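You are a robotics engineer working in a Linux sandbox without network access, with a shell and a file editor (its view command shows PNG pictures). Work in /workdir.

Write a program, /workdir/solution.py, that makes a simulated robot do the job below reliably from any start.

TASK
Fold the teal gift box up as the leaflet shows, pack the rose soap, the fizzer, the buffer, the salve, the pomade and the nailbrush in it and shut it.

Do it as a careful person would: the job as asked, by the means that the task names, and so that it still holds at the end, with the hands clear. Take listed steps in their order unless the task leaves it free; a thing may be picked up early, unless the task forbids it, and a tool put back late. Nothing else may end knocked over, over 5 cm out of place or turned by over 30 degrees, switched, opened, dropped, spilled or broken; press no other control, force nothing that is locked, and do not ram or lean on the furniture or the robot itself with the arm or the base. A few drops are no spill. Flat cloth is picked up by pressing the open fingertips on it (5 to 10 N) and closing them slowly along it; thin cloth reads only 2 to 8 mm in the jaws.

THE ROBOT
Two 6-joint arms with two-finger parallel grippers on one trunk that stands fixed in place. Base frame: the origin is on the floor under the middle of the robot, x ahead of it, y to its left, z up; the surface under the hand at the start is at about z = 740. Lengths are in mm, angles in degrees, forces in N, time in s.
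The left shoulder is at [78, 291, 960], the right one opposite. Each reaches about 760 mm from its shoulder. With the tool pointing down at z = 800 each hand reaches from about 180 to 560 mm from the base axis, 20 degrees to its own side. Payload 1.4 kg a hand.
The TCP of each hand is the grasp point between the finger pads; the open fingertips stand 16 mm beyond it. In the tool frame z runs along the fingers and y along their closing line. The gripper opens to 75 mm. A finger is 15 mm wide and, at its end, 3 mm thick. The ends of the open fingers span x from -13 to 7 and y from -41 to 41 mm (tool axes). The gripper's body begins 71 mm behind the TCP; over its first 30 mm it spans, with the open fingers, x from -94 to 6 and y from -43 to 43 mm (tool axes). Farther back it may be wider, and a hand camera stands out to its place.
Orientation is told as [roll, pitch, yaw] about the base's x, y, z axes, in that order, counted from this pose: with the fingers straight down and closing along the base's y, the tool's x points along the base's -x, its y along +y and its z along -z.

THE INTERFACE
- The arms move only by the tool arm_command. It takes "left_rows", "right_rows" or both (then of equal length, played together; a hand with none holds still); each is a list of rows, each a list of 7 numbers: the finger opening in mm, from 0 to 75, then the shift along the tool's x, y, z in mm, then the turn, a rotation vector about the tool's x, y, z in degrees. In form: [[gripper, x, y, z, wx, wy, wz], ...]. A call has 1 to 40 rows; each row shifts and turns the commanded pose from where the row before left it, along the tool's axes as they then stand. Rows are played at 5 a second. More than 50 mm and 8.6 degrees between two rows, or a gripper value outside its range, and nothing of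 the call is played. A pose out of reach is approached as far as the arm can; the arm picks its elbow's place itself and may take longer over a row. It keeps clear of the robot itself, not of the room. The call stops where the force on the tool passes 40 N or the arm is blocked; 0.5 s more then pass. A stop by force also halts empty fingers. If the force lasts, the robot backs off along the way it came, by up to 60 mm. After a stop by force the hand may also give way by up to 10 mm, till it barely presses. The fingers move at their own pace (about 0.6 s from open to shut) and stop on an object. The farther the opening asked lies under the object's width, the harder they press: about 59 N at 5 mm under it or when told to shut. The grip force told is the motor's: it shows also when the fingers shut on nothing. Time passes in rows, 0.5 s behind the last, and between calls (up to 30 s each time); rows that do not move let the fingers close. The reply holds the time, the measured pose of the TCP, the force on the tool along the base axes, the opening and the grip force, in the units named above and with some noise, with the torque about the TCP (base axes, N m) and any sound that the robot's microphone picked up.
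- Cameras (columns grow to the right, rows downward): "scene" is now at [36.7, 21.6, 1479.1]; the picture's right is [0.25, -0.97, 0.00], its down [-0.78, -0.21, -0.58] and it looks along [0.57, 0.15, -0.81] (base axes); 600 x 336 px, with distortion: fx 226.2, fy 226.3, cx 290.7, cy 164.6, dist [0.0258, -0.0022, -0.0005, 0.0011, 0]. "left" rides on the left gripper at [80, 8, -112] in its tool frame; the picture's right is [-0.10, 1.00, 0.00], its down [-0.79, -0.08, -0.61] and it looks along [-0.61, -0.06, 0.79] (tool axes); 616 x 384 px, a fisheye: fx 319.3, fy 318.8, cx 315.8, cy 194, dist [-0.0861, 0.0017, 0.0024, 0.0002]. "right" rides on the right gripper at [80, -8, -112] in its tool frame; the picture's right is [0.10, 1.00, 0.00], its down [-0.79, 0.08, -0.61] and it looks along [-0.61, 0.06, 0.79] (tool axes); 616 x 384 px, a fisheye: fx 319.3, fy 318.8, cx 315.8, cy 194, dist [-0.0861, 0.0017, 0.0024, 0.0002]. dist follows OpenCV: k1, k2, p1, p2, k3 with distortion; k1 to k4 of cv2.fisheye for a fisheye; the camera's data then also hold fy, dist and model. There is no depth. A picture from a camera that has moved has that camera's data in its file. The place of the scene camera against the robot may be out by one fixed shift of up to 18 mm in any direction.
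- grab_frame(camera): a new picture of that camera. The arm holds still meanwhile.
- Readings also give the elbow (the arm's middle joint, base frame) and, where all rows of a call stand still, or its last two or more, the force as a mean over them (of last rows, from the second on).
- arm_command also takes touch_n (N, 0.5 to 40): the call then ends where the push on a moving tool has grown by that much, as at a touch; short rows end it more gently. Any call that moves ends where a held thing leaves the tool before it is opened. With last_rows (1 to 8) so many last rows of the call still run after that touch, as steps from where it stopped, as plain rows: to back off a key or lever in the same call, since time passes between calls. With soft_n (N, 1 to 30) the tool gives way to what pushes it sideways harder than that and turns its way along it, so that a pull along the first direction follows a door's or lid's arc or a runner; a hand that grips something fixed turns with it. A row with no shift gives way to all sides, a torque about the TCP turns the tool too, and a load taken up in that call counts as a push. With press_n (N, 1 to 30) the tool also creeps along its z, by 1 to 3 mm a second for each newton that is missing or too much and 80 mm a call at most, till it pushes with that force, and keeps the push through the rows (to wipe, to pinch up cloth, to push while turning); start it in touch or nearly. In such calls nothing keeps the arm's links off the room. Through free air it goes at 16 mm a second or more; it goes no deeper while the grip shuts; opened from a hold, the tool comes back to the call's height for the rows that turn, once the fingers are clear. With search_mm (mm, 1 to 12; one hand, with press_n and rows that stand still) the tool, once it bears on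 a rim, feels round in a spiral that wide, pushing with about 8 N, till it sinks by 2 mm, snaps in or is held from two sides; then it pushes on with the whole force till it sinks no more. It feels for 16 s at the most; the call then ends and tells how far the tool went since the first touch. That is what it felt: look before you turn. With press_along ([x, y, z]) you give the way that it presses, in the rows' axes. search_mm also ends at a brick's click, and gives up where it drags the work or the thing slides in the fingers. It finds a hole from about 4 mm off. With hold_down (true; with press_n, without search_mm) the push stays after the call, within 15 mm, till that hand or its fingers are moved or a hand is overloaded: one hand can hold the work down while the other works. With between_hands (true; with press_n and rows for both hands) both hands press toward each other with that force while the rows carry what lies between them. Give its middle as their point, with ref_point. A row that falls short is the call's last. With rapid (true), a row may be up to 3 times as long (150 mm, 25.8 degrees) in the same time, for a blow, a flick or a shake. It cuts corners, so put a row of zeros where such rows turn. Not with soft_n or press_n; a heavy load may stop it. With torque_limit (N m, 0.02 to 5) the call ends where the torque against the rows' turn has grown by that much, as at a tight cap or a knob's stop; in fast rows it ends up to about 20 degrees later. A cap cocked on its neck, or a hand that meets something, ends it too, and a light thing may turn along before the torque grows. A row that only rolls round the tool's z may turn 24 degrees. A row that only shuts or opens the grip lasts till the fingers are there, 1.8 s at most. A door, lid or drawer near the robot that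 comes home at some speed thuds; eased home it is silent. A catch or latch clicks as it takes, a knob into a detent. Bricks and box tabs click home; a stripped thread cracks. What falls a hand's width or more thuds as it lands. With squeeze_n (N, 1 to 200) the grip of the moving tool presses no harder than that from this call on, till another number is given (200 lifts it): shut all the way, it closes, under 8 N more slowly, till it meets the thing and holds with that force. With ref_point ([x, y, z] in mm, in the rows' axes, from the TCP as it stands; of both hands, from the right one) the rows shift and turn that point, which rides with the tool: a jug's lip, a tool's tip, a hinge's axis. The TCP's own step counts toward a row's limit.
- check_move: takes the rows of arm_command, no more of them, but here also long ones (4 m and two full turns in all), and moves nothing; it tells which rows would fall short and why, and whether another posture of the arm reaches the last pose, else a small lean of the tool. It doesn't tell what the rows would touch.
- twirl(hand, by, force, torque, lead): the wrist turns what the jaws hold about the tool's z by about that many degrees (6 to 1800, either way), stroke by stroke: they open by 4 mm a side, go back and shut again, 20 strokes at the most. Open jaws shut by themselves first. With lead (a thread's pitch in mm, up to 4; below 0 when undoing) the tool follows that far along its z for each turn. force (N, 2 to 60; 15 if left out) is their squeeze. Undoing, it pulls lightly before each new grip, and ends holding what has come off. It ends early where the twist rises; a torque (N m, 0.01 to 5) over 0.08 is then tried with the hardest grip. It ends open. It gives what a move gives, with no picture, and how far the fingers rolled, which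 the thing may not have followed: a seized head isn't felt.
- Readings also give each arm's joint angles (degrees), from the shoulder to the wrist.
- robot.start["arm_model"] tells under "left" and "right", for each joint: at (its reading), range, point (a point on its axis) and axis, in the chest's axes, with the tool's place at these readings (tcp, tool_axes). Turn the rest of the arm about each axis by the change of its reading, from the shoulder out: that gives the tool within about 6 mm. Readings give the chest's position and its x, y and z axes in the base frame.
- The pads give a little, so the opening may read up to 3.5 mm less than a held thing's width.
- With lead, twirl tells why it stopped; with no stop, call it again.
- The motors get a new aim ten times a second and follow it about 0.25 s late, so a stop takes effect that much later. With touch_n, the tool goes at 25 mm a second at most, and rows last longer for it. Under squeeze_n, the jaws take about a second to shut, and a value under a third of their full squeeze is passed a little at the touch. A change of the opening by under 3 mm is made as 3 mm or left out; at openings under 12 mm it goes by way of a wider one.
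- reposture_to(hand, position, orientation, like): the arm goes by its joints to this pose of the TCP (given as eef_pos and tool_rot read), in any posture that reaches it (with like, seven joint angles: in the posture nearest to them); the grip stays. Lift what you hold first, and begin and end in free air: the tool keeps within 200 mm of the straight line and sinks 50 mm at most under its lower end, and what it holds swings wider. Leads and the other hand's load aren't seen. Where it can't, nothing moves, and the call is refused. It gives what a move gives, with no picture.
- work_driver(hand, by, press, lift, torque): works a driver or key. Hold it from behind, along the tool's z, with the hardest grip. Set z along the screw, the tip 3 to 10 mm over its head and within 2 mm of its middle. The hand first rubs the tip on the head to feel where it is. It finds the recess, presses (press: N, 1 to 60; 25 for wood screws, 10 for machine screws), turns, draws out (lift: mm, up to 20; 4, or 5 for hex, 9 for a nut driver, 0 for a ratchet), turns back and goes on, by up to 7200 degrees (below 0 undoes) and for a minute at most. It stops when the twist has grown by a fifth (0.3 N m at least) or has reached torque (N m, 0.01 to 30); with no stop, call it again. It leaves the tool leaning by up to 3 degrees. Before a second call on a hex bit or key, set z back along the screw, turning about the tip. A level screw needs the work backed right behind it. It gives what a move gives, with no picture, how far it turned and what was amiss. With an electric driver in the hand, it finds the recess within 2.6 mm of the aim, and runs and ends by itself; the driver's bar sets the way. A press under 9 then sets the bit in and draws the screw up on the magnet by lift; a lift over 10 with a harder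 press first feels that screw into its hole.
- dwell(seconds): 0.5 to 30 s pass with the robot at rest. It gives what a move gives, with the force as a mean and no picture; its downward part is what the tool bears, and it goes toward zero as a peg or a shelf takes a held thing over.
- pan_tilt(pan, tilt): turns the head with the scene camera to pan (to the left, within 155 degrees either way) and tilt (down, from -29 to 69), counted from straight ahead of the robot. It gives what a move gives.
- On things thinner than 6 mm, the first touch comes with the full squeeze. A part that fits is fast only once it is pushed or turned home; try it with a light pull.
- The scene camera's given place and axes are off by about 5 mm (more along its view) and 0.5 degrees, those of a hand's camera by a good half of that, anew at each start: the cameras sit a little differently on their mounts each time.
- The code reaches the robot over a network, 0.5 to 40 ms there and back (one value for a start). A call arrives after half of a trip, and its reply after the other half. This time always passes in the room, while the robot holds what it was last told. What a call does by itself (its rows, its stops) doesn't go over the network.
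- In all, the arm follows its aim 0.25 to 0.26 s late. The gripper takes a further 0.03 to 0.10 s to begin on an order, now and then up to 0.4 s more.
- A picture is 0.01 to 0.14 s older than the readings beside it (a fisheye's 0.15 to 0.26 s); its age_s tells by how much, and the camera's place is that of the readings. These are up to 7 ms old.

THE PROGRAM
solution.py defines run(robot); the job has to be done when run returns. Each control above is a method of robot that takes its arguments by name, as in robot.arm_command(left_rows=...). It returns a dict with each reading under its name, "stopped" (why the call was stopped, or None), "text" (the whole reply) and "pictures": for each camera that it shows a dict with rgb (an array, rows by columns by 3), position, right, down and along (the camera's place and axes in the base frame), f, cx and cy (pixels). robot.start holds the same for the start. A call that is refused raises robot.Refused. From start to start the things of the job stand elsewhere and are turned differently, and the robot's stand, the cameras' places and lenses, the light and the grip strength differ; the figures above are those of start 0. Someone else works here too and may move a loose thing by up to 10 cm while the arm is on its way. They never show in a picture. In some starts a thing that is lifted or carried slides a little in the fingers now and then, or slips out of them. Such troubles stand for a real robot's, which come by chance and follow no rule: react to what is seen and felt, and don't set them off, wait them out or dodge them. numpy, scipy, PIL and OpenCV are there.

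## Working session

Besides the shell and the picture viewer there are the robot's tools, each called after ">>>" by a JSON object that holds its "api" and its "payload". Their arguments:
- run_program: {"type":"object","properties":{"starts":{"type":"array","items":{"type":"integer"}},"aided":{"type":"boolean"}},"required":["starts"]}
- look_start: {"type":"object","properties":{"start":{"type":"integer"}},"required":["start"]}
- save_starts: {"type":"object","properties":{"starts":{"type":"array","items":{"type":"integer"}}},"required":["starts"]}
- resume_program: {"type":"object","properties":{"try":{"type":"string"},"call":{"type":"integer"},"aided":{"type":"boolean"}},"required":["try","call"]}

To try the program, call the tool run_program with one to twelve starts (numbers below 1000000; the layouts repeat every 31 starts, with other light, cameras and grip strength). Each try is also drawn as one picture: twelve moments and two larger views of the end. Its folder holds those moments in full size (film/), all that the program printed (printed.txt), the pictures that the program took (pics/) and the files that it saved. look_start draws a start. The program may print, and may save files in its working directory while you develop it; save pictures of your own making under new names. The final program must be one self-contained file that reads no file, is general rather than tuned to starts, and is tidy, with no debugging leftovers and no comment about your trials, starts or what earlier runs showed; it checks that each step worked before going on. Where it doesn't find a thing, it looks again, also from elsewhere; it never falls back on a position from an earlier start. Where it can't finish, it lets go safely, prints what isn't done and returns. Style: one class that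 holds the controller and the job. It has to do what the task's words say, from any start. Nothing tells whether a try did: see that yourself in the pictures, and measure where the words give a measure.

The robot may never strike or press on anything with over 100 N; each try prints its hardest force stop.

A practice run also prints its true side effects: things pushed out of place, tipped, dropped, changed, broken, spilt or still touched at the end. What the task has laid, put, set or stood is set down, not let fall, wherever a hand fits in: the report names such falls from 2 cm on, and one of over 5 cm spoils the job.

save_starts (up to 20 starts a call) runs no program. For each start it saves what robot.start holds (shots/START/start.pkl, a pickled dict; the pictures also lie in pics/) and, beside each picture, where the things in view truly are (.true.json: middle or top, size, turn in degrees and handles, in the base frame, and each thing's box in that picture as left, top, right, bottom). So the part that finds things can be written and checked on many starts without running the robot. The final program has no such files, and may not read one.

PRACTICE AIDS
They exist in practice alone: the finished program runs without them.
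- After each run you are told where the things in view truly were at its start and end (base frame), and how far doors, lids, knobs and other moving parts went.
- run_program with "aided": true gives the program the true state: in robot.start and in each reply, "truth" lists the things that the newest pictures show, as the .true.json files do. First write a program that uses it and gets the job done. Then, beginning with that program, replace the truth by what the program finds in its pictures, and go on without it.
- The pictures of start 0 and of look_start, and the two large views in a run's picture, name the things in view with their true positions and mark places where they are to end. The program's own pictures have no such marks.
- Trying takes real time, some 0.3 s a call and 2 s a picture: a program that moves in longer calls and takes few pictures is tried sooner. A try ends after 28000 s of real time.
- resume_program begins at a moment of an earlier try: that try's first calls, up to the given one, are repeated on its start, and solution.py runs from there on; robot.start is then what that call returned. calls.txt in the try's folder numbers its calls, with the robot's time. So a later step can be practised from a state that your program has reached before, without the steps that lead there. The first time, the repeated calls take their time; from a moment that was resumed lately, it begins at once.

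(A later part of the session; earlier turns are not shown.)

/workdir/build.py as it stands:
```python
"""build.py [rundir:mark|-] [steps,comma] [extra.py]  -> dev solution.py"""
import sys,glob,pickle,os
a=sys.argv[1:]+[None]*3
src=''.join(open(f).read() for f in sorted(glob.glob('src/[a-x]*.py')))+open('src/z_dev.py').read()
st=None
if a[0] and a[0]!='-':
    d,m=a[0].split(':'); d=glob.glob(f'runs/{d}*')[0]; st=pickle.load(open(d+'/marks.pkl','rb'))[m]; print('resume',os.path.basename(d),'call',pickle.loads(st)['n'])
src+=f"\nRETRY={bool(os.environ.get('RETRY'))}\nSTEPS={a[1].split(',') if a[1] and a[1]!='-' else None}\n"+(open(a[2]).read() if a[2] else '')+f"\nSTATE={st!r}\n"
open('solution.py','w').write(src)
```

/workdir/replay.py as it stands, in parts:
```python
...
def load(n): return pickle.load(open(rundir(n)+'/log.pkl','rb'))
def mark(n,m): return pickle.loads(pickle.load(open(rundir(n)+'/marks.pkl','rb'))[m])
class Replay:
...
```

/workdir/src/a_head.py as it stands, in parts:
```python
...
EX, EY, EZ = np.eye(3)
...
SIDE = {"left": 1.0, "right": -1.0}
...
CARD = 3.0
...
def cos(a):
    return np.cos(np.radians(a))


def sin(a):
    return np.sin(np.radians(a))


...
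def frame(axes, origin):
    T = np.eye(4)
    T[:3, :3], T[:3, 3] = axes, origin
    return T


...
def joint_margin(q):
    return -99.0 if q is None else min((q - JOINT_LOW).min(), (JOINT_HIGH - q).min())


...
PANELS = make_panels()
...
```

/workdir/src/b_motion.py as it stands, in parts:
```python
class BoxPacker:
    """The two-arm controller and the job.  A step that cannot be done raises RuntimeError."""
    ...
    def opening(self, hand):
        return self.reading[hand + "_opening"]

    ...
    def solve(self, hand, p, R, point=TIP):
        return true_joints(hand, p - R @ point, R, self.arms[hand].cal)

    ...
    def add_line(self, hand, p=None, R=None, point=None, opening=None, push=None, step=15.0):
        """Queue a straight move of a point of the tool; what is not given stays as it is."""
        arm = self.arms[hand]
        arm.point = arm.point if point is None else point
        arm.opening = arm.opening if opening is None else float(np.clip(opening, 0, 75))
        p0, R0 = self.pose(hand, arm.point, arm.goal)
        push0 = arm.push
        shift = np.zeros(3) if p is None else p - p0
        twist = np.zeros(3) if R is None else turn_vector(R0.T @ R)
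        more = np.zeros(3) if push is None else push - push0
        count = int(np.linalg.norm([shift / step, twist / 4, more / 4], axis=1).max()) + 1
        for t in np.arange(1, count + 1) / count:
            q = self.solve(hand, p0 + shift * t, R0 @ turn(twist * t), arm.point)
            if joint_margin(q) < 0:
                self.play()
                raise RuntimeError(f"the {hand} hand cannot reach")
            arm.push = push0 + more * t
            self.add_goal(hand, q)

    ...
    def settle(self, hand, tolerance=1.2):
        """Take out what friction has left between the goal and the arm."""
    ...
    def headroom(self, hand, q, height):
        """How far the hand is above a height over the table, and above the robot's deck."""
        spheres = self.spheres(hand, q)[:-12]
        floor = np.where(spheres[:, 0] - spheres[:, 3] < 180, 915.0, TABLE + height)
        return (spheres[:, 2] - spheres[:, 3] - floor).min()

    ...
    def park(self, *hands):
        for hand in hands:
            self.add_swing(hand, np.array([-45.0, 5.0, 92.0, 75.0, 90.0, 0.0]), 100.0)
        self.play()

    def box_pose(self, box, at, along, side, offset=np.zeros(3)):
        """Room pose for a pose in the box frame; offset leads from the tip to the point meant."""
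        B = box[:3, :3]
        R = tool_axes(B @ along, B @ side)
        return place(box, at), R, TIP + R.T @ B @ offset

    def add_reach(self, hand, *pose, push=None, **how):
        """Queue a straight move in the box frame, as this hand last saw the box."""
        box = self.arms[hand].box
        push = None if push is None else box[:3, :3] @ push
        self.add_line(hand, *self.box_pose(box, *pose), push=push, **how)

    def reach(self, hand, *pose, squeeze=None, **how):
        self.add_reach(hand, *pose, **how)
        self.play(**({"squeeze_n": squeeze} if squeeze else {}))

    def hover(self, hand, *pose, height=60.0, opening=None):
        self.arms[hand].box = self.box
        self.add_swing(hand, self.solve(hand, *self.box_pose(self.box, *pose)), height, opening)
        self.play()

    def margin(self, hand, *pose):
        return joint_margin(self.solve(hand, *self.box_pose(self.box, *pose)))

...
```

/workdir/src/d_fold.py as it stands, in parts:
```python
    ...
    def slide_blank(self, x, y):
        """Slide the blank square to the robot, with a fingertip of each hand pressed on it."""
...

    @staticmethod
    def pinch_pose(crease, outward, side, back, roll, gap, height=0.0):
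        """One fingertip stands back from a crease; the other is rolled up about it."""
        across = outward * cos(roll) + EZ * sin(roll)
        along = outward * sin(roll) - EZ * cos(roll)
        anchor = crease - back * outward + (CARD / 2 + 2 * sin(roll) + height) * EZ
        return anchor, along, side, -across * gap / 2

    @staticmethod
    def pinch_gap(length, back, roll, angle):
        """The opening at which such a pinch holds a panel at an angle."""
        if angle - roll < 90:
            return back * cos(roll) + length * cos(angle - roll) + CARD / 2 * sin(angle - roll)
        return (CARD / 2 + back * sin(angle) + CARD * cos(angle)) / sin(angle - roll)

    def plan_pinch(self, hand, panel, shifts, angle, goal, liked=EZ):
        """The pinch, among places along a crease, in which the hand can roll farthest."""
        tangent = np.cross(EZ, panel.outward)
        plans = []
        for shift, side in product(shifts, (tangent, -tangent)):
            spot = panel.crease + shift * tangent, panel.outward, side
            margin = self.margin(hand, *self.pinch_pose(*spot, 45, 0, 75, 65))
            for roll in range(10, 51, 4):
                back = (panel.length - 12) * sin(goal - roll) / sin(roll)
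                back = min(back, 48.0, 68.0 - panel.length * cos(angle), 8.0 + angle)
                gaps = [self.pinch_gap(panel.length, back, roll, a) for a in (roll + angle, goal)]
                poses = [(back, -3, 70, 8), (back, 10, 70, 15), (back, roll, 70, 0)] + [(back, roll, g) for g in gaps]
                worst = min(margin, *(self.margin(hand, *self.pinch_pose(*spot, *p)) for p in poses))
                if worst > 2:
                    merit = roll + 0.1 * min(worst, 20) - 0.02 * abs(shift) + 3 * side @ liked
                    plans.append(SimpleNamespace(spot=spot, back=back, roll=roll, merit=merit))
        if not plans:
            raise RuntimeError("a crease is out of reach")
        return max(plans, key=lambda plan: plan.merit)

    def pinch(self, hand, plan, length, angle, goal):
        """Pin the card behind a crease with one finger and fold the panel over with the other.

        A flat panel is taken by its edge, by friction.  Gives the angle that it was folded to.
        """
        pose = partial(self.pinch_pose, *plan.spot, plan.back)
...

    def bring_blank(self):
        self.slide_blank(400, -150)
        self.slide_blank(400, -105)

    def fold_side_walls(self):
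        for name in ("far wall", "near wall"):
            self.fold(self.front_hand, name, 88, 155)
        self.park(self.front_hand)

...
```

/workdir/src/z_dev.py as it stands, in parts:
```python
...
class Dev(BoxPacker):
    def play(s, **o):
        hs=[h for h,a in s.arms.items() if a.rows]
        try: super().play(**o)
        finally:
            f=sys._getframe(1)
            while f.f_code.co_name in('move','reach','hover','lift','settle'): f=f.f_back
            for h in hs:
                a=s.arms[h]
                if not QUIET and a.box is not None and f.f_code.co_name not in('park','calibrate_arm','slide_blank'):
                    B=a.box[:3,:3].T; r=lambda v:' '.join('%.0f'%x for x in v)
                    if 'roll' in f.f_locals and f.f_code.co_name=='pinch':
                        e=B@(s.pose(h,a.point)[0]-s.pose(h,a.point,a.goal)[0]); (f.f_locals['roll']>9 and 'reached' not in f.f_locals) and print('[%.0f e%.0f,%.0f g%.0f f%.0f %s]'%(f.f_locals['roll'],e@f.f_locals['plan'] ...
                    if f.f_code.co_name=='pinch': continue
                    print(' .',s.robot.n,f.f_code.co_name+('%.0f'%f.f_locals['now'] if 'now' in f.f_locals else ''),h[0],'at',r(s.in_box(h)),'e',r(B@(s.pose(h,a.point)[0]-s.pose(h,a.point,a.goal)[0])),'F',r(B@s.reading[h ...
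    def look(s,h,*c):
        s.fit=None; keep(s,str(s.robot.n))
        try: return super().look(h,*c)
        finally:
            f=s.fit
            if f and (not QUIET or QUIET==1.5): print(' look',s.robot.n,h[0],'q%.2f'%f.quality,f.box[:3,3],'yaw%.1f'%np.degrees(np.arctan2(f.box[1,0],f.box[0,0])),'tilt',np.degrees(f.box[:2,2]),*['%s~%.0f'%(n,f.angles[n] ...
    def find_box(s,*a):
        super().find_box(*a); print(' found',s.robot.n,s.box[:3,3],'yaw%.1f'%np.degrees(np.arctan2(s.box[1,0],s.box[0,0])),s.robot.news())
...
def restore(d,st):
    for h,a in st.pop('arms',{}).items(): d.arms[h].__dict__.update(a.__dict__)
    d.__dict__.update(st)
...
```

```bash
cd /workdir && cat replay.py mock.py mont.py && ls runs | tail -5 && ls runs/032_start31 runs/032_start31/film && cat shots/31/pics/*scene*.true.json | head -c 6000; ls shots/31 shots/31/pics
```

```text
"""offline helpers on the real source: load(run) -> (start, log); Replay robot gives logged replies in order"""
import glob,pickle,sys
exec(''.join(open(f).read() for f in sorted(glob.glob('/workdir/src/[a-z]*.py'))))
STATE=None;STEPS=None;RETRY=False
def rundir(n): return glob.glob(f'/workdir/runs/{n}*')[0]
def load(n): return pickle.load(open(rundir(n)+'/log.pkl','rb'))
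def mark(n,m): return pickle.loads(pickle.load(open(rundir(n)+'/marks.pkl','rb'))[m])
class Replay:
    mock=True
    class Refused(Exception): pass
    def __init__(s,n,at=0):
        s.start,s.log=load(n); s.i=0; s.seek(at)
    def seek(s,at): s.i=next((i for i,l in enumerate(s.log) if l[0]>at),0)
    def __getattr__(s,k):
        def f(**a):
            j=next(i for i in range(s.i,len(s.log)) if s.log[i][1]=='grab_frame')
            if k=='grab_frame': s.i=j+1; return s.log[j][3]
            return s.log[j-1][3]
        return f
def view_at(d,r,call):
    r.seek(call-1); cam=r.log[r.i][2]['camera']; d.robot=r; return d.snap(cam)
def draw(view,box,angles,reach=3,sc=1.5):
    im=cv2.resize(np.uint8(view.rgb[...,::-1]),None,fx=sc,fy=sc,interpolation=cv2.INTER_CUBIC)
    P,A,O,F=outline(view,panel_frames(box,angles))
    if len(P):
        px,found=find_edges(view,P,A,F,reach)
        for a,b,f,fr in zip(project(view,P),px,found,F):
            cv2.circle(im,tuple(np.int32(np.round((a+.5)*sc-.5))),1,((0,255,0) if fr else (255,255,0)) if f and np.linalg.norm(a-b)<1.5 else ((0,0,255) if fr else (255,0,255)),-1)
    return im[::-1,::-1].copy() if view.camera!='scene' else im
def tile(ims,cols,out='/workdir/v/a.png'):
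    H=max(i.shape[0] for i in ims);W=max(i.shape[1] for i in ims); o=np.zeros((-(-len(ims)//cols)*H,cols*W,3),np.uint8)
    for k,i in enumerate(ims): o[k//cols*H:k//cols*H+i.shape[0],k%cols*W:k%cols*W+i.shape[1]]=i
    cv2.imwrite(out,o)
"""kinematic dry run of solution.py; vision is stubbed"""
import sys,io,contextlib,pickle,numpy as np
g={}; exec(compile(open('solution.py').read(),'solution.py','exec'),g); globals().update({k:v for k,v in g.items() if not k.startswith('__')})
import lib
ST=int(sys.argv[1]) if len(sys.argv)>1 else 31
JOINT_STIFFNESS[:]=1e9; JOINT_FRICTION[:]=0
R0=np.diag([-1.,1,-1]); D=[]; msgs=[]
class Mock:
    mock=True
    class Refused(Exception): pass
    def __init__(s):
        s.start=pickle.loads(STATE)['reading'] if STATE else lib.start(ST); s.L={**s.start,'text':'time','truth':[],'stopped':None}
        s.T={h:(np.array(s.L[h+'_eef_pos']),lib.rpy(*s.L[h+'_tool_rot'])) for h in SIDE}; s.n=0
    def arm_command(s,left_rows=None,right_rows=None,**k):
        rows={h:r for h,r in (('left',left_rows),('right',right_rows)) if r}; w={}; d=D[0]; s.n+=1
        for i in range(len(left_rows or right_rows)):
            for h,r in rows.items():
                r=r[i]; assert np.linalg.norm(r[1:4])<50 and np.linalg.norm(r[4:])<8.6,r
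                p,R=s.T[h]; p=p+R@r[1:4]; R=R@turn(r[4:]); s.T[h]=p,R; q=inverse_kinematics(h,p,R)
                s.L.update({h+'_eef_pos':list(p),h+'_tool_rot':list(lib.to_rpy(R)),h+'_joint angles':list(np.insert(q,2,0)),h+'_opening':r[0]})
                if joint_margin(q)<3: w[h+' q']=q.round()
            B={h:arm_spheres(h,inverse_kinematics(h,*s.T[h]),d.arms[h].cal,s.L[h+'_opening']) for h in SIDE}
            a,b=B['left'],B['right']; m=(np.linalg.norm(a[:,None,:3]-b[:,:3],axis=2)-a[:,3:]-b[:,3]).min()
            if m<20: w['hands']=round(min(w.get('hands',99),m))
            for h in rows:
                C=B[h]; z=(C[56:,2]-C[56:,3]).min()-740
                if z<22: w[h+' table']=round(min(z,w.get(h+' table',99)))
                C=C[:-6]; z=(np.hypot(np.maximum(C[:,0]-160-d.arms[h].cal[6],0),np.maximum(C[:,2]-893,0))-C[:,3]).min()
                if z<15: w[h+' deck']=round(min(z,w.get(h+' deck',99)))
                z=(C[:,0]+C[:,3]).max()
                if z>590: w[h+' xmax']=round(max(z,w.get(h+' xmax',0)))
            s.L['time']+=.2
        if w:
            f=sys._getframe(); ln=[]
            while f:
                if f.f_code.co_filename=='solution.py' and f.f_code.co_name not in('f','play','run','move','reach'): ln.append(f'{f.f_code.co_name}:{f.f_lineno}'+(' '+f.f_locals['name'] if 'name' in f.f_locals else ''))
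                f=f.f_back
            msgs.append(f'call {s.n} {w} {ln[:3]}')
        return dict(s.L)
    def dwell(s,**k): return dict(s.L)
    pan_tilt=dwell
def init(s,r):
    BoxPacker.__init__(s,r); D.append(s)
def add_row(s,h):
    if not hasattr(s,'synced'):
        s.synced=1
        for k,a in s.arms.items(): m.T[k]=a.command=forward_kinematics(k,a.goal)[:2]
    BoxPacker.add_row(s,h)
def look(s,h,*c): s.arms[h].box=s.box
def find_box(s,yaws=()):
    s.park(*SIDE)
    if len(yaws)>20: o,y=lib.boxpose(lib.truth(ST)); s.box=frame(turn(y*EZ),o)
def cal(s,h):
    for q in s.viewpoints(h,12): s.add_swing(h,q); s.play()
    s.park(h); return True
Dev.__init__=init; Dev.look=look; Dev.find_box=find_box; Dev.calibrate_arm=cal; Dev.add_row=add_row
m=Mock(); out=io.StringIO()
with contextlib.redirect_stdout(out): run(m)
print('\n'.join([l for l in out.getvalue().split('\n') if l.startswith(('FAIL','#'))]+msgs[:int(os.environ.get('N',12))])); print('calls',m.n,'time',round(m.L['time']),'warnings',len(msgs))
import sys,cv2,numpy as np
# usage: mont.py out cols scale rot files...
out,cols,sc,rot=sys.argv[1],int(sys.argv[2]),float(sys.argv[3]),int(sys.argv[4])
ims=[]
for f in sys.argv[5:]:
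    i=cv2.imread(f)
    if rot and 'scene' not in f and 'film' not in f: i=i[::-1,::-1].copy()
    i=cv2.resize(i,None,fx=sc,fy=sc,interpolation=cv2.INTER_CUBIC if sc>1 else cv2.INTER_AREA)
    cv2.putText(i,f.split('/')[-1][:-4],(3,14),0,.5,(0,255,255),1); ims.append(i)
H=max(i.shape[0] for i in ims);W=max(i.shape[1] for i in ims)
rows=(len(ims)+cols-1)//cols
o=np.zeros((rows*H,cols*W,3),np.uint8)
for k,i in enumerate(ims): o[k//cols*H:k//cols*H+i.shape[0],k%cols*W:k%cols*W+i.shape[1]]=i
cv2.imwrite(out,o)
028_start31
029_start31
030_start31
031_start31
032_start31
runs/032_start31:
calls.txt
film
film.png
log.pkl
marks.pkl
pics
printed.txt
solution.py

runs/032_start31/film:
00_260s.png
01_260s.png
02_260s.png
03_260s.png
04_260s.png
05_274s.png
06_274s.png
07_289s.png
08_289s.png
09_289s.png
10_302s.png
11_302s.png
{"time_s": 0.0, "things": [{"name": "teal gift box", "centre": [359.0, 27.0, 741.0], "size": [193.0, 163.0, 3.0], "yaw": -3.0, "tilt": 0, "foot_top_z": [740.0, 743.0], "box": [252, 155, 312, 218]}, {"name": "rose soap", "centre": [613.0, -288.0, 750.0], "size": [52.0, 34.0, 20.0], "yaw": -164.0, "tilt": 0, "foot_top_z": [740.0, 760.0], "box": [370, 107, 387, 123]}, {"name": "teal gift box inside", "top": [359.0, 28.0, 743.0], "size": [166.0, 126.0], "yaw": -3.0}, {"name": "fizzer", "centre": [375.0, -283.0, 750.0], "size": [36.0, 36.0, 20.0], "yaw": 110.0, "tilt": 0, "foot_top_z": [740.0, 760.0], "box": [381, 170, 398, 187]}, {"name": "buffer", "centre": [538.0, 491.0, 750.0], "size": [56.0, 24.0, 20.0], "yaw": -153.0, "tilt": 0, "foot_top_z": [740.0, 760.0], "box": [133, 124, 147, 141]}, {"name": "salve", "centre": [450.0, -396.0, 749.0], "size": [36.0, 36.0, 18.0], "yaw": -7.0, "tilt": 0, "foot_top_z": [740.0, 758.0], "box": [416, 150, 430, 163]}, {"name":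 "pomade", "centre": [365.0, 473.0, 749.0], "size": [42.0, 42.0, 19.0], "yaw": -169.0, "tilt": 0, "foot_top_z": [740.0, 759.0], "box": [121, 174, 139, 189]}, {"name": "nailbrush", "centre": [549.0, 362.0, 750.0], "size": [60.0, 28.0, 20.0], "yaw": -120.0, "tilt": 0, "foot_top_z": [740.0, 760.0], "box": [172, 122, 192, 138]}, {"name": "teal gift box lid flap", "centre": [375.0, 330.0, 741.0], "handles": [[376.0, 343.0, 741.0]], "moves": "turns", "axis": [1.0, -0.05, 0.0], "pivot": [374.0, 310.0, 741.0], "now": 0.0, "shut_open": [90.0, 0.0], "box": [167, 154, 195, 208]}, {"name": "teal gift box left lid wing", "centre": [260.0, 243.0, 741.0], "handles": [[246.0, 255.0, 741.0]], "moves": "turns", "axis": [0.05, 1.0, 0.0], "pivot": [278.0, 239.0, 741.0], "now": 0.0, "shut_open": [90.0, 0.0], "box": [182, 209, 232, 226]}, {"name": "teal gift box lid", "centre": [370.0, 234.0, 741.0], "moves": "turns", "axis": [1.0, -0.05, 0.0], "pivot": [366.0, 157.0, 741.0], "now": 0.0, "shut_open": [90.0, 0.0], "box": [180, 153, 244, 213]}, {"name": "teal gift box inner wall", "centre": [351.0, -135.0, 741.0], "handles": [[350.0, -151.0, 741.0]], "moves": "turns", "axis": [-1.0, 0.05, 0.0], "pivot": [352.0, -111.0, 741.0], "now": -0.0, "shut_open": [90.0, 0.0], "box": [330, 159, 349, 218]}, {"name": "teal gift box wall top", "centre": [352.0, -107.0, 741.0], "moves": "turns", "axis": [-1.0, 0.05, 0.0], "pivot": [352.0, -104.0, 741.0], "now": -0.0, "shut_open": [90.0, 0.0], "box": [328, 159, 332, 218]}, {"name": "teal gift box left back ear", "centre": [244.0, 139.0, 741.0], "handles": [[255.0, 159.0, 741.0]], "moves": "turns", "axis": [1.0, -0.05, 0.0], "pivot": [242.0, 111.0, 741.0], "now": 0.0, "shut_open": [90.0, 0.0], "box": [230, 215, 253, 231]}, {"name": "teal gift box right lid wing",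 "centre": [481.0, 231.0, 741.0], "handles": [[496.0, 241.0, 741.0]], "moves": "turns", "axis": [-0.05, -1.0, 0.0], "pivot": [462.0, 229.0, 741.0], "now": 0.0, "shut_open": [90.0, 0.0], "box": [197, 142, 242, 156]}, {"name": "teal gift box front wall", "centre": [354.0, -79.0, 741.0], "moves": "turns", "axis": [-1.0, 0.05, 0.0], "pivot": [355.0, -55.0, 741.0], "now": -0.0, "shut_open": [90.0, 0.0], "box": [311, 157, 329, 219]}]}shots/31:
pics
start.pkl

shots/31/pics:
000_left.json
000_left.png
000_left.true.json
000_right.json
000_right.png
000_right.true.json
000_scene.json
000_scene.png
000_scene.true.json
```

View /workdir/start0/pics/000_scene.png

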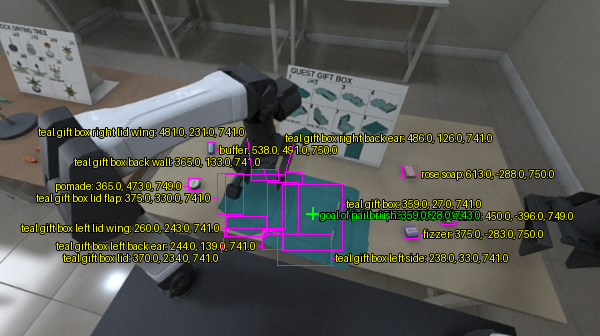

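```bash
cd /workdir
cat > t7.py <<'E'
from replay import *
st=mark('022','fold_side_walls'); r=Replay('022'); d=BoxPacker(r); st.pop('n'); restore(d,st)
def pp(crease,outward,side,back,roll,gap,tw,p0=0,height=0):
    across = outward * cos(roll) + EZ * sin(roll)
    p=p0+tw*max(roll-10,0)
    along = (outward * sin(roll) - EZ * cos(roll))*cos(p)+side*sin(p)
    anchor = crease - back * outward + (CARD / 2 + 2 * sin(roll) + height) * EZ
    return anchor, along, side, -across * gap / 2
for X in (385,415,445):
  d.box=frame(np.eye(3),[X,-105,740])
  for name in ('far wall','near wall','far wing','near wing','flap','inner wall','front wall'):
    P=PANELS[name]; t=np.cross(EZ,P.outward); out=[]
    for hand in SIDE:
      for tws in ((0,),(-.3,.3),(-.6,.6)):
        best=(0,0,0)
        for sh,s,tw in product((0,-25,25),(1,-1),tws):
            m=0
            for roll in range(-3,71,4):
                ok=True
                for g in (70,30):
                    q=d.solve(hand,*d.box_pose(d.box,*pp(P.crease+sh*t,P.outward,s*t,20,roll,g,tw)))
                    if joint_margin(q)<3 or d.headroom(hand,q,-20)<-10: ok=False
                if not ok: break
                m=roll
            best=max(best,(m,sh,s))
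        out.append(best[0])
      out.append('|')
    print(X,name,*out)
E
python3 t7.py
```

```text
385 far wall 0 0 0 | 69 69 69 |
385 near wall 17 21 33 | 37 41 45 |
385 far wing 69 69 69 | 0 0 0 |
385 near wing 41 41 45 | 9 9 9 |
385 flap 49 61 69 | 0 0 0 |
385 inner wall 0 0 0 | 57 69 69 |
385 front wall 0 0 0 | 45 57 69 |
415 far wall 0 0 0 | 69 69 69 |
415 near wall 13 13 17 | 33 37 41 |
415 far wing 69 69 69 | 0 0 0 |
415 near wing 37 41 45 | 1 1 1 |
415 flap 45 61 69 | 0 0 0 |
415 inner wall 0 0 0 | 53 69 69 |
415 front wall 0 0 0 | 41 57 69 |
445 far wall 0 0 0 | 0 0 0 |
445 near wall 5 5 5 | 33 37 41 |
445 far wing 69 69 69 | 0 0 0 |
445 near wing 33 37 41 | 0 0 0 |
445 flap 41 57 69 | 0 0 0 |
445 inner wall 0 0 0 | 49 69 69 |
445 front wall 0 0 0 | 37 53 69 |
```

```bash
cd /workdir && python3 - <<'E'
s=open('src/d_fold.py').read()
i=s.index('    @staticmethod\n    def pinch_pose'); j=s.index('    def bring_blank')
new='''    @staticmethod
    def pinch_pose(plan, roll, gap, height=0.0, back=None):
        """One fingertip stands back from a crease; the other is rolled up about it."""
        outward, tilt = plan.panel.outward, plan.twist * max(roll - 10, 0)
        across = outward * cos(roll) + EZ * sin(roll)
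        along = (outward * sin(roll) - EZ * cos(roll)) * cos(tilt) + plan.side * sin(tilt)
        height += CARD / 2 + 2 * sin(roll) + 4 * abs(sin(tilt))
        anchor = plan.spot - (back or plan.back) * outward + height * EZ
        return anchor, along, plan.side, -across * gap / 2

    @staticmethod
    def pinch_gap(plan, roll, angle):
        """The opening at which such a pinch holds its panel at an angle."""
        ahead = angle - roll
        if ahead < 90:
            return plan.back * cos(roll) + plan.panel.length * cos(ahead) + CARD / 2 * sin(ahead)
        return (CARD / 2 + plan.back * sin(angle) + CARD * cos(angle)) / sin(ahead)

    def plan_pinch(self, hand, panel, shifts, angle, goal, liked=EZ):
        """The pinch, among places along a crease, in which the hand can roll farthest."""
        tangent = np.cross(EZ, panel.outward)
        plans = []
        for shift, side, twist in product(shifts, (tangent, -tangent), (0.0, -0.5, 0.5)):
            for roll in range(50, 9, -4):
                plan = SimpleNamespace(panel=panel, side=side, twist=twist, roll=roll)
                plan.spot = panel.crease + shift * tangent
                back = (panel.length - 12) * sin(goal - roll) / sin(roll)
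                plan.back = min(back, 48.0, 68.0 - panel.length * cos(angle), 10.0 + angle)
                poses = [(0, 75, 65, 45), (-3, 70, 8), (10, 70, 15), (roll, 70)]
                poses += [(roll, self.pinch_gap(plan, roll, a)) for a in (roll + angle, goal)]
                worst = min(self.margin(hand, *self.pinch_pose(plan, *pose)) for pose in poses)
                if worst > 2:
                    plan.merit = roll + 0.1 * min(worst, 20) + 3 * side @ liked
                    plan.merit -= 0.02 * abs(shift) + 6 * abs(twist)
                    plans.append(plan)
                    break
        if not plans:
            raise RuntimeError("a crease is out of reach")
        return max(plans, key=lambda plan: plan.merit)

    def pinch(self, hand, plan, angle, goal):
        """Pin the card behind a crease with one finger and fold the panel over with the other.

        A flat panel is taken by its edge, by friction.  Gives the angle that it was folded to.
        """
        pose, gap_at = partial(self.pinch_pose, plan), partial(self.pinch_gap, plan)
        width = gap_at(0, angle)
        gap = min(75.0, width + 10)
        level = -np.degrees((CARD + 0.7 if angle < 8 else 1.5) / width)
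        press = -23.0 * EZ
        above = 8 + plan.panel.length * sin(angle)
        self.add_reach(hand, *pose(level, gap, above), opening=gap, step=10.0)
        self.reach(hand, *pose(level, gap, 7), step=10.0)
        self.settle(hand, 2.5)
        self.add_reach(hand, *pose(level, gap), step=3.0)
        self.reach(hand, *pose(level, gap), push=press)
        closing = 8.0
        rolls = [level, level + 1, 1, 5, 10, 16, 23, 30, 37, 44] + [50] * 6
        for roll in np.minimum(rolls, plan.roll):
            gap = self.opening(hand)
            least = gap_at(roll, max(goal - 1.2 * (plan.roll - roll), roll + 60)) - 4
            asked = max(gap - closing - 10, least)
            middle = max(gap - closing, asked) + 2
            squeeze = 14.0 - (10.0 * sin(roll) if closing < 3 else 0.0)
            self.reach(hand, *pose(roll, middle), opening=asked, push=press, step=2.0, squeeze=squeeze)
            closing = gap - self.opening(hand)
            if roll == plan.roll and closing < 1 or closing > 8 and 0 < roll < 30 - 3 * angle:
                break
            closing = np.clip(closing, 0, 8) if roll > 0 or angle > 38 else 0.0
        angles = np.arange(roll, 180.0)
        reached = min(angles, key=lambda a: abs(gap_at(roll, a) - self.opening(hand) - 3))
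        for gap in np.linspace(self.opening(hand), 70, 6)[1:]:
            self.add_reach(hand, *pose(roll, gap), opening=gap, push=press * 0.2 * (gap < 70))
        self.add_reach(hand, *pose(max(roll - 10, 10), 70, 15))
        self.reach(hand, *pose(0, 75, 65, 45), opening=75.0)
        return reached

    def fold(self, hand, name, rest, limit, shifts=(0, -35, 35)):
        """Fold a flat panel over, at most to limit, until it stays near the angle rest."""
        panel = PANELS[name]
        plan = self.plan_pinch(hand, panel, shifts, self.angles[name], 118)
        self.hover(hand, *self.pinch_pose(plan, 0, 75, 65, 45), opening=75.0)
        self.look(hand, name)
        for _ in range(9):
            angle, side = self.angles[name], plan.side
            if angle > rest - 4:
                return
            goal = min(limit if angle > 50 else 118, 18 + rest / self.set_share)
            plan = self.plan_pinch(hand, panel, shifts, angle, goal, side)
            if side @ plan.side < 0:
                self.hover(hand, *self.pinch_pose(plan, 0, 75, 65, 45))
                self.look(hand)
            reached = self.pinch(hand, plan, angle, goal)
            self.angles[name] = max(angle, (reached - 18) * self.set_share)
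            self.look(hand, name)
            if reached > goal - 6 and angle > 30:
                self.set_share = float(np.clip(self.angles[name] / (goal - 18), 0.5, 0.9))
            if goal == limit and 60 < angle > self.angles[name] - 3:
                break
        if self.angles[name] < rest - 20:
            raise RuntimeError(f"the {name} does not stay up")

'''
s=s[:i]+new+s[j:]
s=s.replace('''        for name in ("far wall", "near wall"):
            self.fold(self.front_hand, name, 88, 155)
        self.park(self.front_hand)''','''        self.fold(self.front_hand, "far wall", 88, 155)
        self.find_box()
        self.slide_blank(425, -105)
        self.fold(self.front_hand, "near wall", 88, 155)
        self.park(self.front_hand)''')
open('src/d_fold.py','w').write(s)
s=open('src/b_motion.py').read()
s=s.replace("count = int(np.linalg.norm([shift / step, twist / 4, more / 4], axis=1).max()) + 1","rows = [shift / step, twist / min(4, step / 2), more / 4]\n        count = int(np.linalg.norm(rows, axis=1).max()) + 1")
open('src/b_motion.py','w').write(s)
s=open('src/z_dev.py').read()
s=s.replace("f.f_locals['plan'].spot[1]","f.f_locals['plan'].panel.outward").replace("f.f_locals['roll']>9","f.f_locals['roll']>15")
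open('src/z_dev.py','w').write(s)
E
python3 build.py 022:fold_side_walls fold_side_walls && python3 mock.py
```

```text
resume 022_start31 call 121
call 2 {'right xmax': 611} ['pinch:884', 'fold:924 far wall', 'fold_side_walls:939']
call 3 {'right xmax': 611} ['pinch:887', 'fold:924 far wall', 'fold_side_walls:939']
call 4 {'right xmax': 609} ['pinch:896', 'fold:924 far wall', 'fold_side_walls:939']
call 5 {'right xmax': 605} ['pinch:896', 'fold:924 far wall', 'fold_side_walls:939']
call 6 {'right xmax': 595} ['pinch:896', 'fold:924 far wall', 'fold_side_walls:939']
call 7 {'right xmax': 597} ['pinch:906', 'fold:924 far wall', 'fold_side_walls:939']
call 8 {'right xmax': 591} ['pinch:884', 'fold:924 far wall', 'fold_side_walls:939']
call 9 {'right xmax': 591} ['pinch:887', 'fold:924 far wall', 'fold_side_walls:939']
calls 83 time 407 warnings 8
```

>>> {"api": "resume_program", "payload": {"try": "022_start31", "call": 121, "aided": true}}

```text
start 31: the program ran to its end; ended at 281 s after 11 calls; force stops 1, the hardest at 40 N; side effects: gift is still touched; picture: runs/033_start31/film.png
truly, at the start (base frame, mm): teal gift box middle [359.0, 27.0, 741.0], turned -3.0 degrees; rose soap middle [613.0, -288.0, 750.0], turned -164.0 degrees; teal gift box inside top [359.0, 28.0, 743.0], turned -3.0 degrees; fizzer middle [375.0, -283.0, 750.0], turned 110.0 degrees; buffer middle [538.0, 491.0, 750.0], turned -153.0 degrees; salve middle [450.0, -396.0, 749.0], turned -7.0 degrees; pomade middle [365.0, 473.0, 749.0], turned -169.0 degrees; nailbrush middle [549.0, 362.0, 750.0], turned -120.0 degrees; teal gift box lid flap middle [375.0, 330.0, 741.0], turned to 0.0 degrees (shut 90.0, open 0.0); teal gift box left lid wing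 middle [260.0, 243.0, 741.0], turned to 0.0 degrees (shut 90.0, open 0.0); teal gift box lid middle [370.0, 234.0, 741.0], turned to 0.0 degrees (shut 90.0, open 0.0); teal gift box inner wall middle [351.0, -135.0, 741.0], turned to -0.0 degrees (shut 90.0, open 0.0); teal gift box wall top middle [352.0, -107.0, 741.0], turned to -0.0 degrees (shut 90.0, open 0.0); teal gift box left back ear middle [244.0, 139.0, 741.0], turned to 0.0 degrees (shut 90.0, open 0.0); teal gift box right lid wing middle [481.0, 231.0, 741.0], turned to 0.0 degrees (shut 90.0, open 0.0); teal gift box front wall middle [354.0, -79.0, 741.0], turned to -0.0 degrees (shut 90.0, open 0.0)
truly, at the end (base frame, mm): teal gift box middle [399.0, -98.0, 741.0], turned -2.0 degrees; rose soap middle [613.0, -288.0, 750.0], turned -164.0 degrees; teal gift box inside top [399.0, -96.0, 743.0], turned -2.0 degrees; fizzer middle [378.0, -337.0, 750.0], turned 90.0 degrees; buffer middle [538.0, 491.0, 750.0], turned -153.0 degrees; salve middle [450.0, -396.0, 749.0], turned -7.0 degrees; pomade middle [365.0, 473.0, 749.0], turned -169.0 degrees; nailbrush middle [549.0, 362.0, 750.0], turned -120.0 degrees; teal gift box right side middle [520.0, -101.0, 743.0], turned to 3.8 degrees (shut 90.0, open 0.0); teal gift box right front ear middle [517.0, -209.0, 743.0], turned to 0.0 degrees (shut 90.0, open 0.0); teal gift box right back ear middle [523.0, 4.0, 743.0], turned to 0.0 degrees (shut 90.0, open 0.0); teal gift box front wall middle [396.0, -204.0, 742.0], turned to 0.1 degrees (shut 90.0, open 0.0); teal gift box back wall middle [402.0, 8.0, 742.0], turned to 0.0 degrees (shut 90.0, open 0.0); teal gift box wall top middle [395.0, -232.0, 742.0], turned to 0.0 degrees (shut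 90.0, open 0.0); teal gift box inner wall middle [394.0, -259.0, 742.0], turned to 0.0 degrees (shut 90.0, open 0.0); teal gift box right lid wing middle [516.0, 109.0, 742.0], turned to 0.1 degrees (shut 90.0, open 0.0)
truly, parts that move: teal gift box lid flap turns from 90 (shut) to 0 (open) degrees: 0 at the start, 0 to 0.1 on the way, 0.1 at the end; teal gift box left lid wing turns from 90 (shut) to 0 (open) degrees: 0 at the start, 0 to 0 on the way, 0 at the end; teal gift box lid turns from 90 (shut) to 0 (open) degrees: 0 at the start, 0 to 0 on the way, 0 at the end; teal gift box inner wall turns from 90 (shut) to 0 (open) degrees: -0 at the start, -0 to -0 on the way, 0 at the end; teal gift box wall top turns from 90 (shut) to 0 (open) degrees: -0 at the start, -0 to -0 on the way, 0 at the end; teal gift box left back ear turns from 90 (shut) to 0 (open) degrees: 0 at the start, 0 to 0 on the way, 0 at the end; teal gift box right lid wing turns from 90 (shut) to 0 (open) degrees: 0 at the start, 0 to 0.1 on the way, 0.1 at the end; teal gift box front wall turns from 90 (shut) to 0 (open) degrees: -0 at the start, -0 to 0.1 on the way, 0.1 at the end
== fold_side_walls from call 121 t=260
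 . 122 fold r at 89 0 67 e -0 0 -1 F -7 -4 -0 g75/75 f0 box=399,-98,y-1,t0
 look 124 r q0.94 [ 400.6 -103.8  739. ] yaw-1.6 tilt [ 0.  -0.1] far wall~-0(0) 
  !! 132 stops so far: 1, the hardest at 40 N | stopped in row 7 (right hand): the force on the tool passed its limit at 40 N (the readings are from after the stop); the commanded pose is now the measured one
[16 e0,0 g47 f0 4]FAILED 132 RuntimeError('stopped in row 7 (right hand): the force on the tool passed its limit at 40 N (the readings are from after the stop); the commanded pose is now the measured one') [('fold_side_walls', 939), ('fold', 924), ('pinch', 896), ('reach', 579), ('play', 979), ('play', 514)]
last {'box': array([399., -98.,  -2.,   0.]), 'far wall': 4}
```

```bash
cd /workdir && cat > fl.py <<'E'
import sys
from replay import *
st,log=load(sys.argv[1]); h=sys.argv[2]; a,b=int(sys.argv[3]),int(sys.argv[4])
for n,k,A,o in log:
    if a<=n<=b and k=='arm_command':
        print(n,len(A.get(h+'_rows',[])),'F',np.array(o[h+'_force']),'q',np.delete(o[h+'_joint angles'],2),'g',o[h+'_opening'],'f',o[h+'_finger_force'],[(t['name'][14:],t['now']) for t in o.get('truth',[]) if abs(t.get('now',0))>1 and len(sys.argv)>5 and sys.argv[5] in t['name']])
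E
python3 fl.py 033 right 125 132 side
```

```text
125 8 F [-6.6 -2.2  1.3] q [ 18.1  69.   47.2  70.4  88.7 106.8] g 68.9 f 0.1 []
126 9 F [-7.9 -2.9 25.4] q [ 18.1  69.3  47.6  69.7  89.6 106.3] g 68.1 f 0.1 []
127 2 F [-0.6 -0.6 22.4] q [ 18.4  68.3  49.7  68.   89.6 106.4] g 52.3 f 11.8 []
128 2 F [ 2.5 -1.  22. ] q [ 18.4  66.1  54.1  64.2  89.9 106.6] g 52.0 f 11.6 [('right side', 2.0)]
129 4 F [ 2.  -2.3 22.4] q [ 18.8  61.7  62.6  57.   90.9 107.1] g 52.0 f 10.6 [('right side', 5.8)]
130 5 F [ 2.  -1.3 23.9] q [ 19.2  57.1  71.7  48.7  92.1 107.5] g 51.7 f 9.9 [('right side', 10.3)]
131 6 F [ 2.8 -1.  21.8] q [ 20.   52.9  80.3  40.3  94.  108.1] g 51.5 f 8.0 [('right side', 15.3)]
132 7 F [0.9 0.7 2.4] q [ 20.7  48.2  90.1  28.3  96.1 108.9] g 47.3 f 0.0 [('right side', 3.8)]
```

```bash
cd /workdir && for r in 028 029 030 031 032; do echo "--$r"; grep -v '^ \.' runs/${r}*/printed.txt | cut -c1-330 | head -12; done; python3 fl.py 032 right 125 134 side
```

```text
--028
== fold_side_walls from call 121 t=260
 look 124 r q0.93 [ 400.9 -103.9  739. ] yaw-1.7 tilt [ 0.  -0.1] far wall~0(0) 
[1 e1,2 g52 f15 6][5 e2,1 g52 f14 10][10 e2,2 g52 f17 16][16 e2,1 g52 f15 22][24 e3,-1 g38 f0 5][32 e5,-1 g19 f0 ][40 e6,2 g8 f0 ][48 e7,3 g8 f0 ][50 e4,-0 g0 f0 ][50 e5,3 g0 f0 ][50 e-3,-0 g75 f0 ] look 141 r q0.94 [ 395.3 -104.7  739.2] yaw-2.4 tilt [ 0. -0.] far wall~7(5) box=394,-97,y-2,t0
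[1 e1,2 g53 f15 11][5 e1,2 g53 f17 16][10 e1,1 g52 f16 22][16 e4,0 g47 f10 28][24 e11,3 g46 f15 36][32 e10,3 g45 f14 44][40 e4,3 g44 f15 50][48 e5,4 g44 f14 58][50 e4,3 g44 f14 60][50 e-2,-0 g75 f0 27] look 159 r q0.95 [ 390.9 -104.   738.9] yaw-3.5 tilt [-0.  -0.1] far wall~27(27) box=390,-97,y-3,t0
[1 e2,3 g60 f9 32][5 e4,3 g58 f8 39][10 e6,2 g53 f7 46][16 e9,0 g43 f5 48][24 e16,4 g41 f10 56][32 e7,3 g39 f14 64][40 e5,5 g38 f7 72][48 e5,6 g36 f10 82][50 e6,7 g36 f9 84][50 e-3,-1 g75 f0 40] look 177 r q0.93 [ 372.9 -101.8  738.8] yaw-5.4 tilt [ 0.  -0.1] far wall~42(40) box=371,-94,y-5,t0
[1 e-5,4 g46 f2 70][5 e-1,3 g33 f3 90][10 e-1,3 g33 f1 95][16 e-2,2 g33 f0 100][24 e-2,1 g30 f0 110][32 e-0,3 g29 f0 116][40 e-1,1 g26 f0 125][48 e0,3 g22 f0 134][50 e2,3 g14 f5 141 -8 -8][50 e4,5 g14 f5 -11 -11][50 e-2,-1 g75 f0 76 0 0] look 196 r q0.84 [ 374.1 -102.2  739.5] yaw-5.4 tilt [-0.1 -0.1] far wall~79(76) box=373,-95
[1 e0,3 g50 f0 85][5 e1,2 g50 f0 90][10 e1,2 g50 f0 95][16 e-1,1 g49 f0 100][24 e-1,1 g46 f0 109]FAILED 207 RuntimeError('the right hand cannot reach') [('fold_side_walls', 924), ('fold', 908), ('pinch', 883), ('reach', 574), ('add_reach', 571), ('add_line', 493)]
last {'box': array([373., -95.,  -5.,   0.]), 'far wall': 109, 'far front ear': 0, 'far back ear': 0}
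--029
== fold_side_walls from call 121 t=260
 look 124 r q0.97 [ 400.9 -103.8  739.1] yaw-1.6 tilt [-0.  -0.1] far wall~-0(0) 
[10 e2,1 g54 f8 16][16 e1,0 g46 f0 4] look 134 r q0.93 [ 398.5 -102.6  739.3] yaw-2.0 tilt [-0.  -0.1] far wall~4(4) box=397,-97,y-2,t0
[10 e0,1 g62 f7 18][16 e1,1 g59 f7 24][23 e-0,-0 g46 f0 8][30 e1,-0 g26 f0 ][37 e1,-0 g9 f0 ][44 e5,3 g5 f0 ][50 e5,3 g3 f0 ][50 e5,3 g3 f0 ] look 151 r q0.96 [ 398.1 -105.1  739.6] yaw-2.5 tilt [ 0.  -0.1] far wall~8(8) box=396,-98,y-2,t0
[10 e-7,1 g68 f6 24][16 e-7,1 g66 f5 33][23 e-8,-2 g64 f9 43][30 e-6,1 g62 f5 53][37 e-4,2 g60 f5 59][44 e-2,-0 g49 f4 55][50 e3,5 g44 f11 57][50 e4,6 g44 f11 ] look 167 r q0.96 [ 382.7 -103.2  738.8] yaw-3.7 tilt [0. 0.] far wall~31(30) box=381,-96,y-3,t0
 look 170 r q0.77 [ 381.6 -100.6  739.9] yaw-3.5 tilt [-0.1 -0. ] 
[10 e-1,1 g56 f6 56][16 e-4,-0 g41 f0 81][23 e-3,-1 g23 f0 109][30 e2,1 g17 f4 128][37 e3,1 g15 f4 134][44 e6,2 g12 f4 136 -2 -2]  !! 182 stopped in row 2 (right hand): the held thing left the tool; the commanded pose is now the measured one
[50 e0,0 g8 f1 129]FAILED 182 RuntimeError('stopped in row 2 (right hand): the held thing left the tool; the commanded pose is now the measured one') [('fold_side_walls', 933), ('fold', 917), ('pinch', 889), ('reach', 577), ('play', 970), ('play', 512)]
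last {'box': array([379., -96.,  -4.,   0.]), 'far wall': 129, 'far back ear': -2, 'far front ear': -2}
--030
== fold_side_walls from call 121 t=260
 look 124 r q0.93 [ 401.  -103.9  739. ] yaw-1.6 tilt [ 0.  -0.1] far wall~-0(0) 
[10 e3,1 g48 f12 15][16 e4,0 g48 f11 21][23 e-1,0 g38 f0 6] look 136 r q0.96 [ 398.3 -104.5  739.4] yaw-2.3 tilt [ 0. -0.] far wall~7(6) box=396,-97,y-2,t0
[10 e2,1 g56 f14 23][16 e2,-0 g56 f10 30][23 e4,2 g54 f10 38][30 e-0,1 g46 f17 36][37 e5,6 g45 f17 44][44 e1,3 g45 f15 50][50 e1,4 g45 f14 56] look 153 r q0.95 [ 386.1 -103.3  739. ] yaw-3.4 tilt [-0.  -0.1] far wall~24(24) box=386,-96,y-3,t0
[10 e-7,-0 g66 f13 43][16 e-7,-2 g62 f9 53][23 e-4,-0 g50 f5 60][30 e3,3 g40 f7 62][37 e5,5 g38 f10 70][44 e4,4 g39 f12 77][50 e3,4 g39 f10 83] look 169 r q0.93 [ 369.  -101.1  739. ] yaw-5.0 tilt [ 0.1 -0.2] far wall~41(39) box=368,-93,y-4,t0
[10 e-7,1 g50 f0 75][16 e-5,-1 g50 f0 81][23 e-5,1 g46 f0 90][30 e-2,4 g46 f0 96][37 e-5,2 g43 f0 104][44 e-5,0 g38 f0 114][50 e-4,2 g34 f0 122][50 e-4,2 g34 f0 ] look 186 r q0.83 [370.7 -99.9 739.3] yaw-4.7 tilt [-0.1 -0.1] far wall~66(63) 
[10 e-6,0 g46 f10 117][16 e-6,-1 g41 f2 129][23 e-4,1 g38 f0 133][30 e-2,3 g34 f2 137 -5 -5][37 e-2,-0 g30 f4 140 -10 -10]  !! 198 stopped in row 2 (right hand): the held thing left the tool; the commanded pose is now the measured one
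[44 e0,0 g23 f1 129 -2 -3][50 e3,5 g18 f8 142 -10 -10][50 e3,5 g18 f7 143 -14 -14] look 203 r q0.81 [361.5 -98.5 739.5] yaw-5.9 tilt [-0.  -0.1] far wall~84(82) box=361,-91,y-6,t0
 look 206 r q0.77 [361.5 -96.9 740. ] yaw-5.8 tilt [-0.  -0.1] near wall~-0(0) 
  !! 211 right hand out of reach, approached as far as the arm can: row 7 (row 7: the arm would meet the robot's body; short by 5.0 mm and 1.0 degrees)
FAILED 211 RuntimeError('an arm fell short of its way') [('fold_side_walls', 934), ('fold', 918), ('pinch', 881), ('reach', 578), ('play', 971), ('play', 513)]
last {'box': array([361., -91.,  -6.,   0.]), 'far wall': 82, 'far front ear': -1, 'far back ear': -1}
--031
== exp from call 121 t=260
 look 124 r q0.93 [ 401.  -103.9  739. ] yaw-1.6 tilt [ 0.  -0.1] far wall~-0(0) 
[10 e3,0 g50 f0 ][16 e4,-0 g49 f0 ][23 e5,3 g49 f0 ][30 e5,3 g49 f0 ][37 e4,3 g49 f0 ][44 e2,2 g45 f0 ][50 e3,4 g45 f0 ] look 140 r q0.94 [ 399.3 -105.6  739.4] yaw-1.9 tilt [ 0.  -0.1] far wall~-0(0) box=397,-98,y-1,t0
[10 e3,1 g52 f0 ][16 e3,-1 g52 f0 ][23 e3,2 g48 f0 ][30 e4,2 g47 f0 ][37 e4,3 g47 f0 ][44 e3,3 g47 f0 ][50 e2,2 g45 f0 ][50 e3,3 g45 f0 ] look 157 r q0.95 [ 397.2 -105.7  739.3] yaw-1.8 tilt [ 0.  -0.1] far wall~0(0) box=395,-98,y-1,t0
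[10 e1,-1 g52 f0 ][16 e1,-2 g52 f0 ][23 e3,2 g51 f0 ][30 e2,2 g47 f0 ][37 e3,3 g47 f0 ][44 e2,3 g47 f0 ][50 e2,3 g47 f0 ] look 173 r q0.94 [ 396.2 -105.4  739.1] yaw-1.8 tilt [ 0.1 -0.1] far wall~1(0) 
[10 e-0,-0 g53 f0 ][16 e-1,-2 g51 f0 ][23 e2,2 g51 f0 ][30 e2,3 g51 f0 ][37 e0,2 g46 f0 ][44 e2,3 g46 f0 ][50 e2,4 g46 f0 ] look 189 r q0.97 [ 397.5 -105.1  739.2] yaw-1.6 tilt [ 0.  -0.1] far wall~1(0) 
[10 e2,1 g52 f2 15][16 e1,-1 g51 f0 0][23 e3,2 g51 f0 ][30 e3,3 g51 f0 ][37 e2,2 g46 f0 ][44 e3,3 g46 f0 ][50 e3,4 g46 f0 ] look 205 r q0.95 [ 399.5 -105.2  739.1] yaw-1.4 tilt [ 0.1 -0.1] far wall~1(0) box=398,-98,y-1,t0
[10 e2,2 g53 f0 ][16 e0,-2 g49 f0 ][23 e4,2 g49 f0 ][30 e4,3 g49 f0 ][37 e4,3 g49 f0 ][44 e3,3 g47 f0 ][50 e3,4 g46 f0 ] look 221 r q0.95 [ 400.  -105.3  739. ] yaw-1.3 tilt [ 0.1 -0.1] far wall~1(0) box=398,-98,y-1,t0
[10 e3,1 g52 f0 ][16 e3,-1 g52 f0 ][23 e4,2 g50 f0 ][30 e5,3 g50 f0 ][37 e4,3 g50 f0 ][44 e1,3 g46 f0 ][50 e2,3 g46 f0 ] look 237 r q0.98 [ 399.5 -105.2  739.3] yaw-1.3 tilt [ 0.  -0.2] far wall~0(0) box=398,-98,y-1,t0
[10 e2,0 g52 f0 ][16 e2,-1 g51 f0 ][23 e4,2 g51 f0 ][30 e2,1 g47 f0 ][37 e3,2 g47 f0 ][44 e3,3 g47 f0 ][50 e3,3 g47 f0 ] look 253 r q0.96 [ 401.1 -105.4  739.1] yaw-1.1 tilt [ 0.  -0.1] far wall~3(3) box=400,-98,y-1,t0
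[10 e2,-0 g53 f0 ][16 e3,-1 g53 f0 ][23 e5,3 g53 f0 ][30 e5,3 g53 f0 ][37 e3,2 g49 f0 ][44 e4,3 g49 f0 ][50 e3,4 g49 f0 ] look 270 r q0.94 [ 400.  -104.4  739.2] yaw-1.3 tilt [ 0.1 -0.1] far wall~3(3) box=398,-97,y-1,t0
FAILED 270 RuntimeError('the far wall does not stay up') [('exp', 1020), ('fold', 926)]
--032
== exp from call 121 t=260
 look 124 r q0.93 [ 401.  -103.9  739. ] yaw-1.6 tilt [ 0.  -0.1] far wall~-0(0) 
[10 e5,2 g46 f16 14][16 e5,0 g46 f14 20][23 e2,2 g45 f10 25]  !! 134 stopped in row 2 (right hand): the held thing left the tool; the commanded pose is now the measured one
[30 e0,0 g35 f0 6] look 137 r q0.94 [ 385.  -103.   739.3] yaw-3.7 tilt [ 0.1 -0. ] far wall~7(6) box=383,-95,y-3,t0
[10 e-5,0 g69 f16 24][16 e-5,-1 g67 f12 33][23 e-2,3 g65 f9 43]  !! 150 stops so far: 1, the hardest at 40 N | stopped in row 2 (right hand): the force on the tool passed its limit at 40 N (the readings are from after the stop); the commanded pose is now the measured one
[30 e0,0 g58 f0 21]FAILED 150 RuntimeError('stopped in row 2 (right hand): the force on the tool passed its limit at 40 N (the readings are from after the stop); the commanded pose is now the measured one') [('exp', 1025), ('fold', 918), ('pinch', 1023), ('pinch', 890), ('reach', 1016), ('reach', 578), ('play', 971), ('play', 51
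last {'box': array([381., -99.,  -2.,   0.]), 'far wall': 21}
125 8 F [7.3 3.3 1.3] q [ 18.1  70.2  44.7  71.7  88.6 106.9] g 67.1 f 0.0 []
126 10 F [-8.3 -1.5 29.1] q [ 18.1  70.8  45.1  71.   89.7 106. ] g 66.0 f 0.1 []
127 2 F [-0.4 -1.2 26.9] q [ 18.4  69.3  47.8  68.7  89.8 106.4] g 53.8 f 1.6 []
128 2 F [ 4.8 -2.1 26.7] q [ 18.5  67.3  52.3  66.5  89.8 106.4] g 46.8 f 9.8 [('right side', 1.1)]
129 2 F [ 9.   0.1 24.4] q [ 18.9  61.7  63.   57.4  90.8 106.8] g 46.8 f 8.5 [('right side', 5.3)]
130 2 F [ 7.8 -2.  24.7] q [ 19.5  57.1  72.   49.2  92.4 107.5] g 46.3 f 16.6 [('right side', 9.4)]
131 2 F [10.8  0.1 24.4] q [ 20.1  52.8  80.8  40.3  94.1 107.9] g 46.3 f 16.0 [('right side', 14.2)]
132 2 F [10.9 -0.7 21.9] q [ 21.   48.6  90.4  29.6  96.4 108.3] g 46.0 f 13.5 [('right side', 20.2)]
133 2 F [ 8.3 -0.6 20.5] q [ 22.3  44.6  99.4  19.6  99.2 109.5] g 45.2 f 10.0 [('right side', 25.1)]
134 2 F [ 1.  -0.5  1.2] q [ 23.6  41.8 108.9   4.6 102.4 110.6] g 35.1 f 0.0 [('right side', 5.9)]
```

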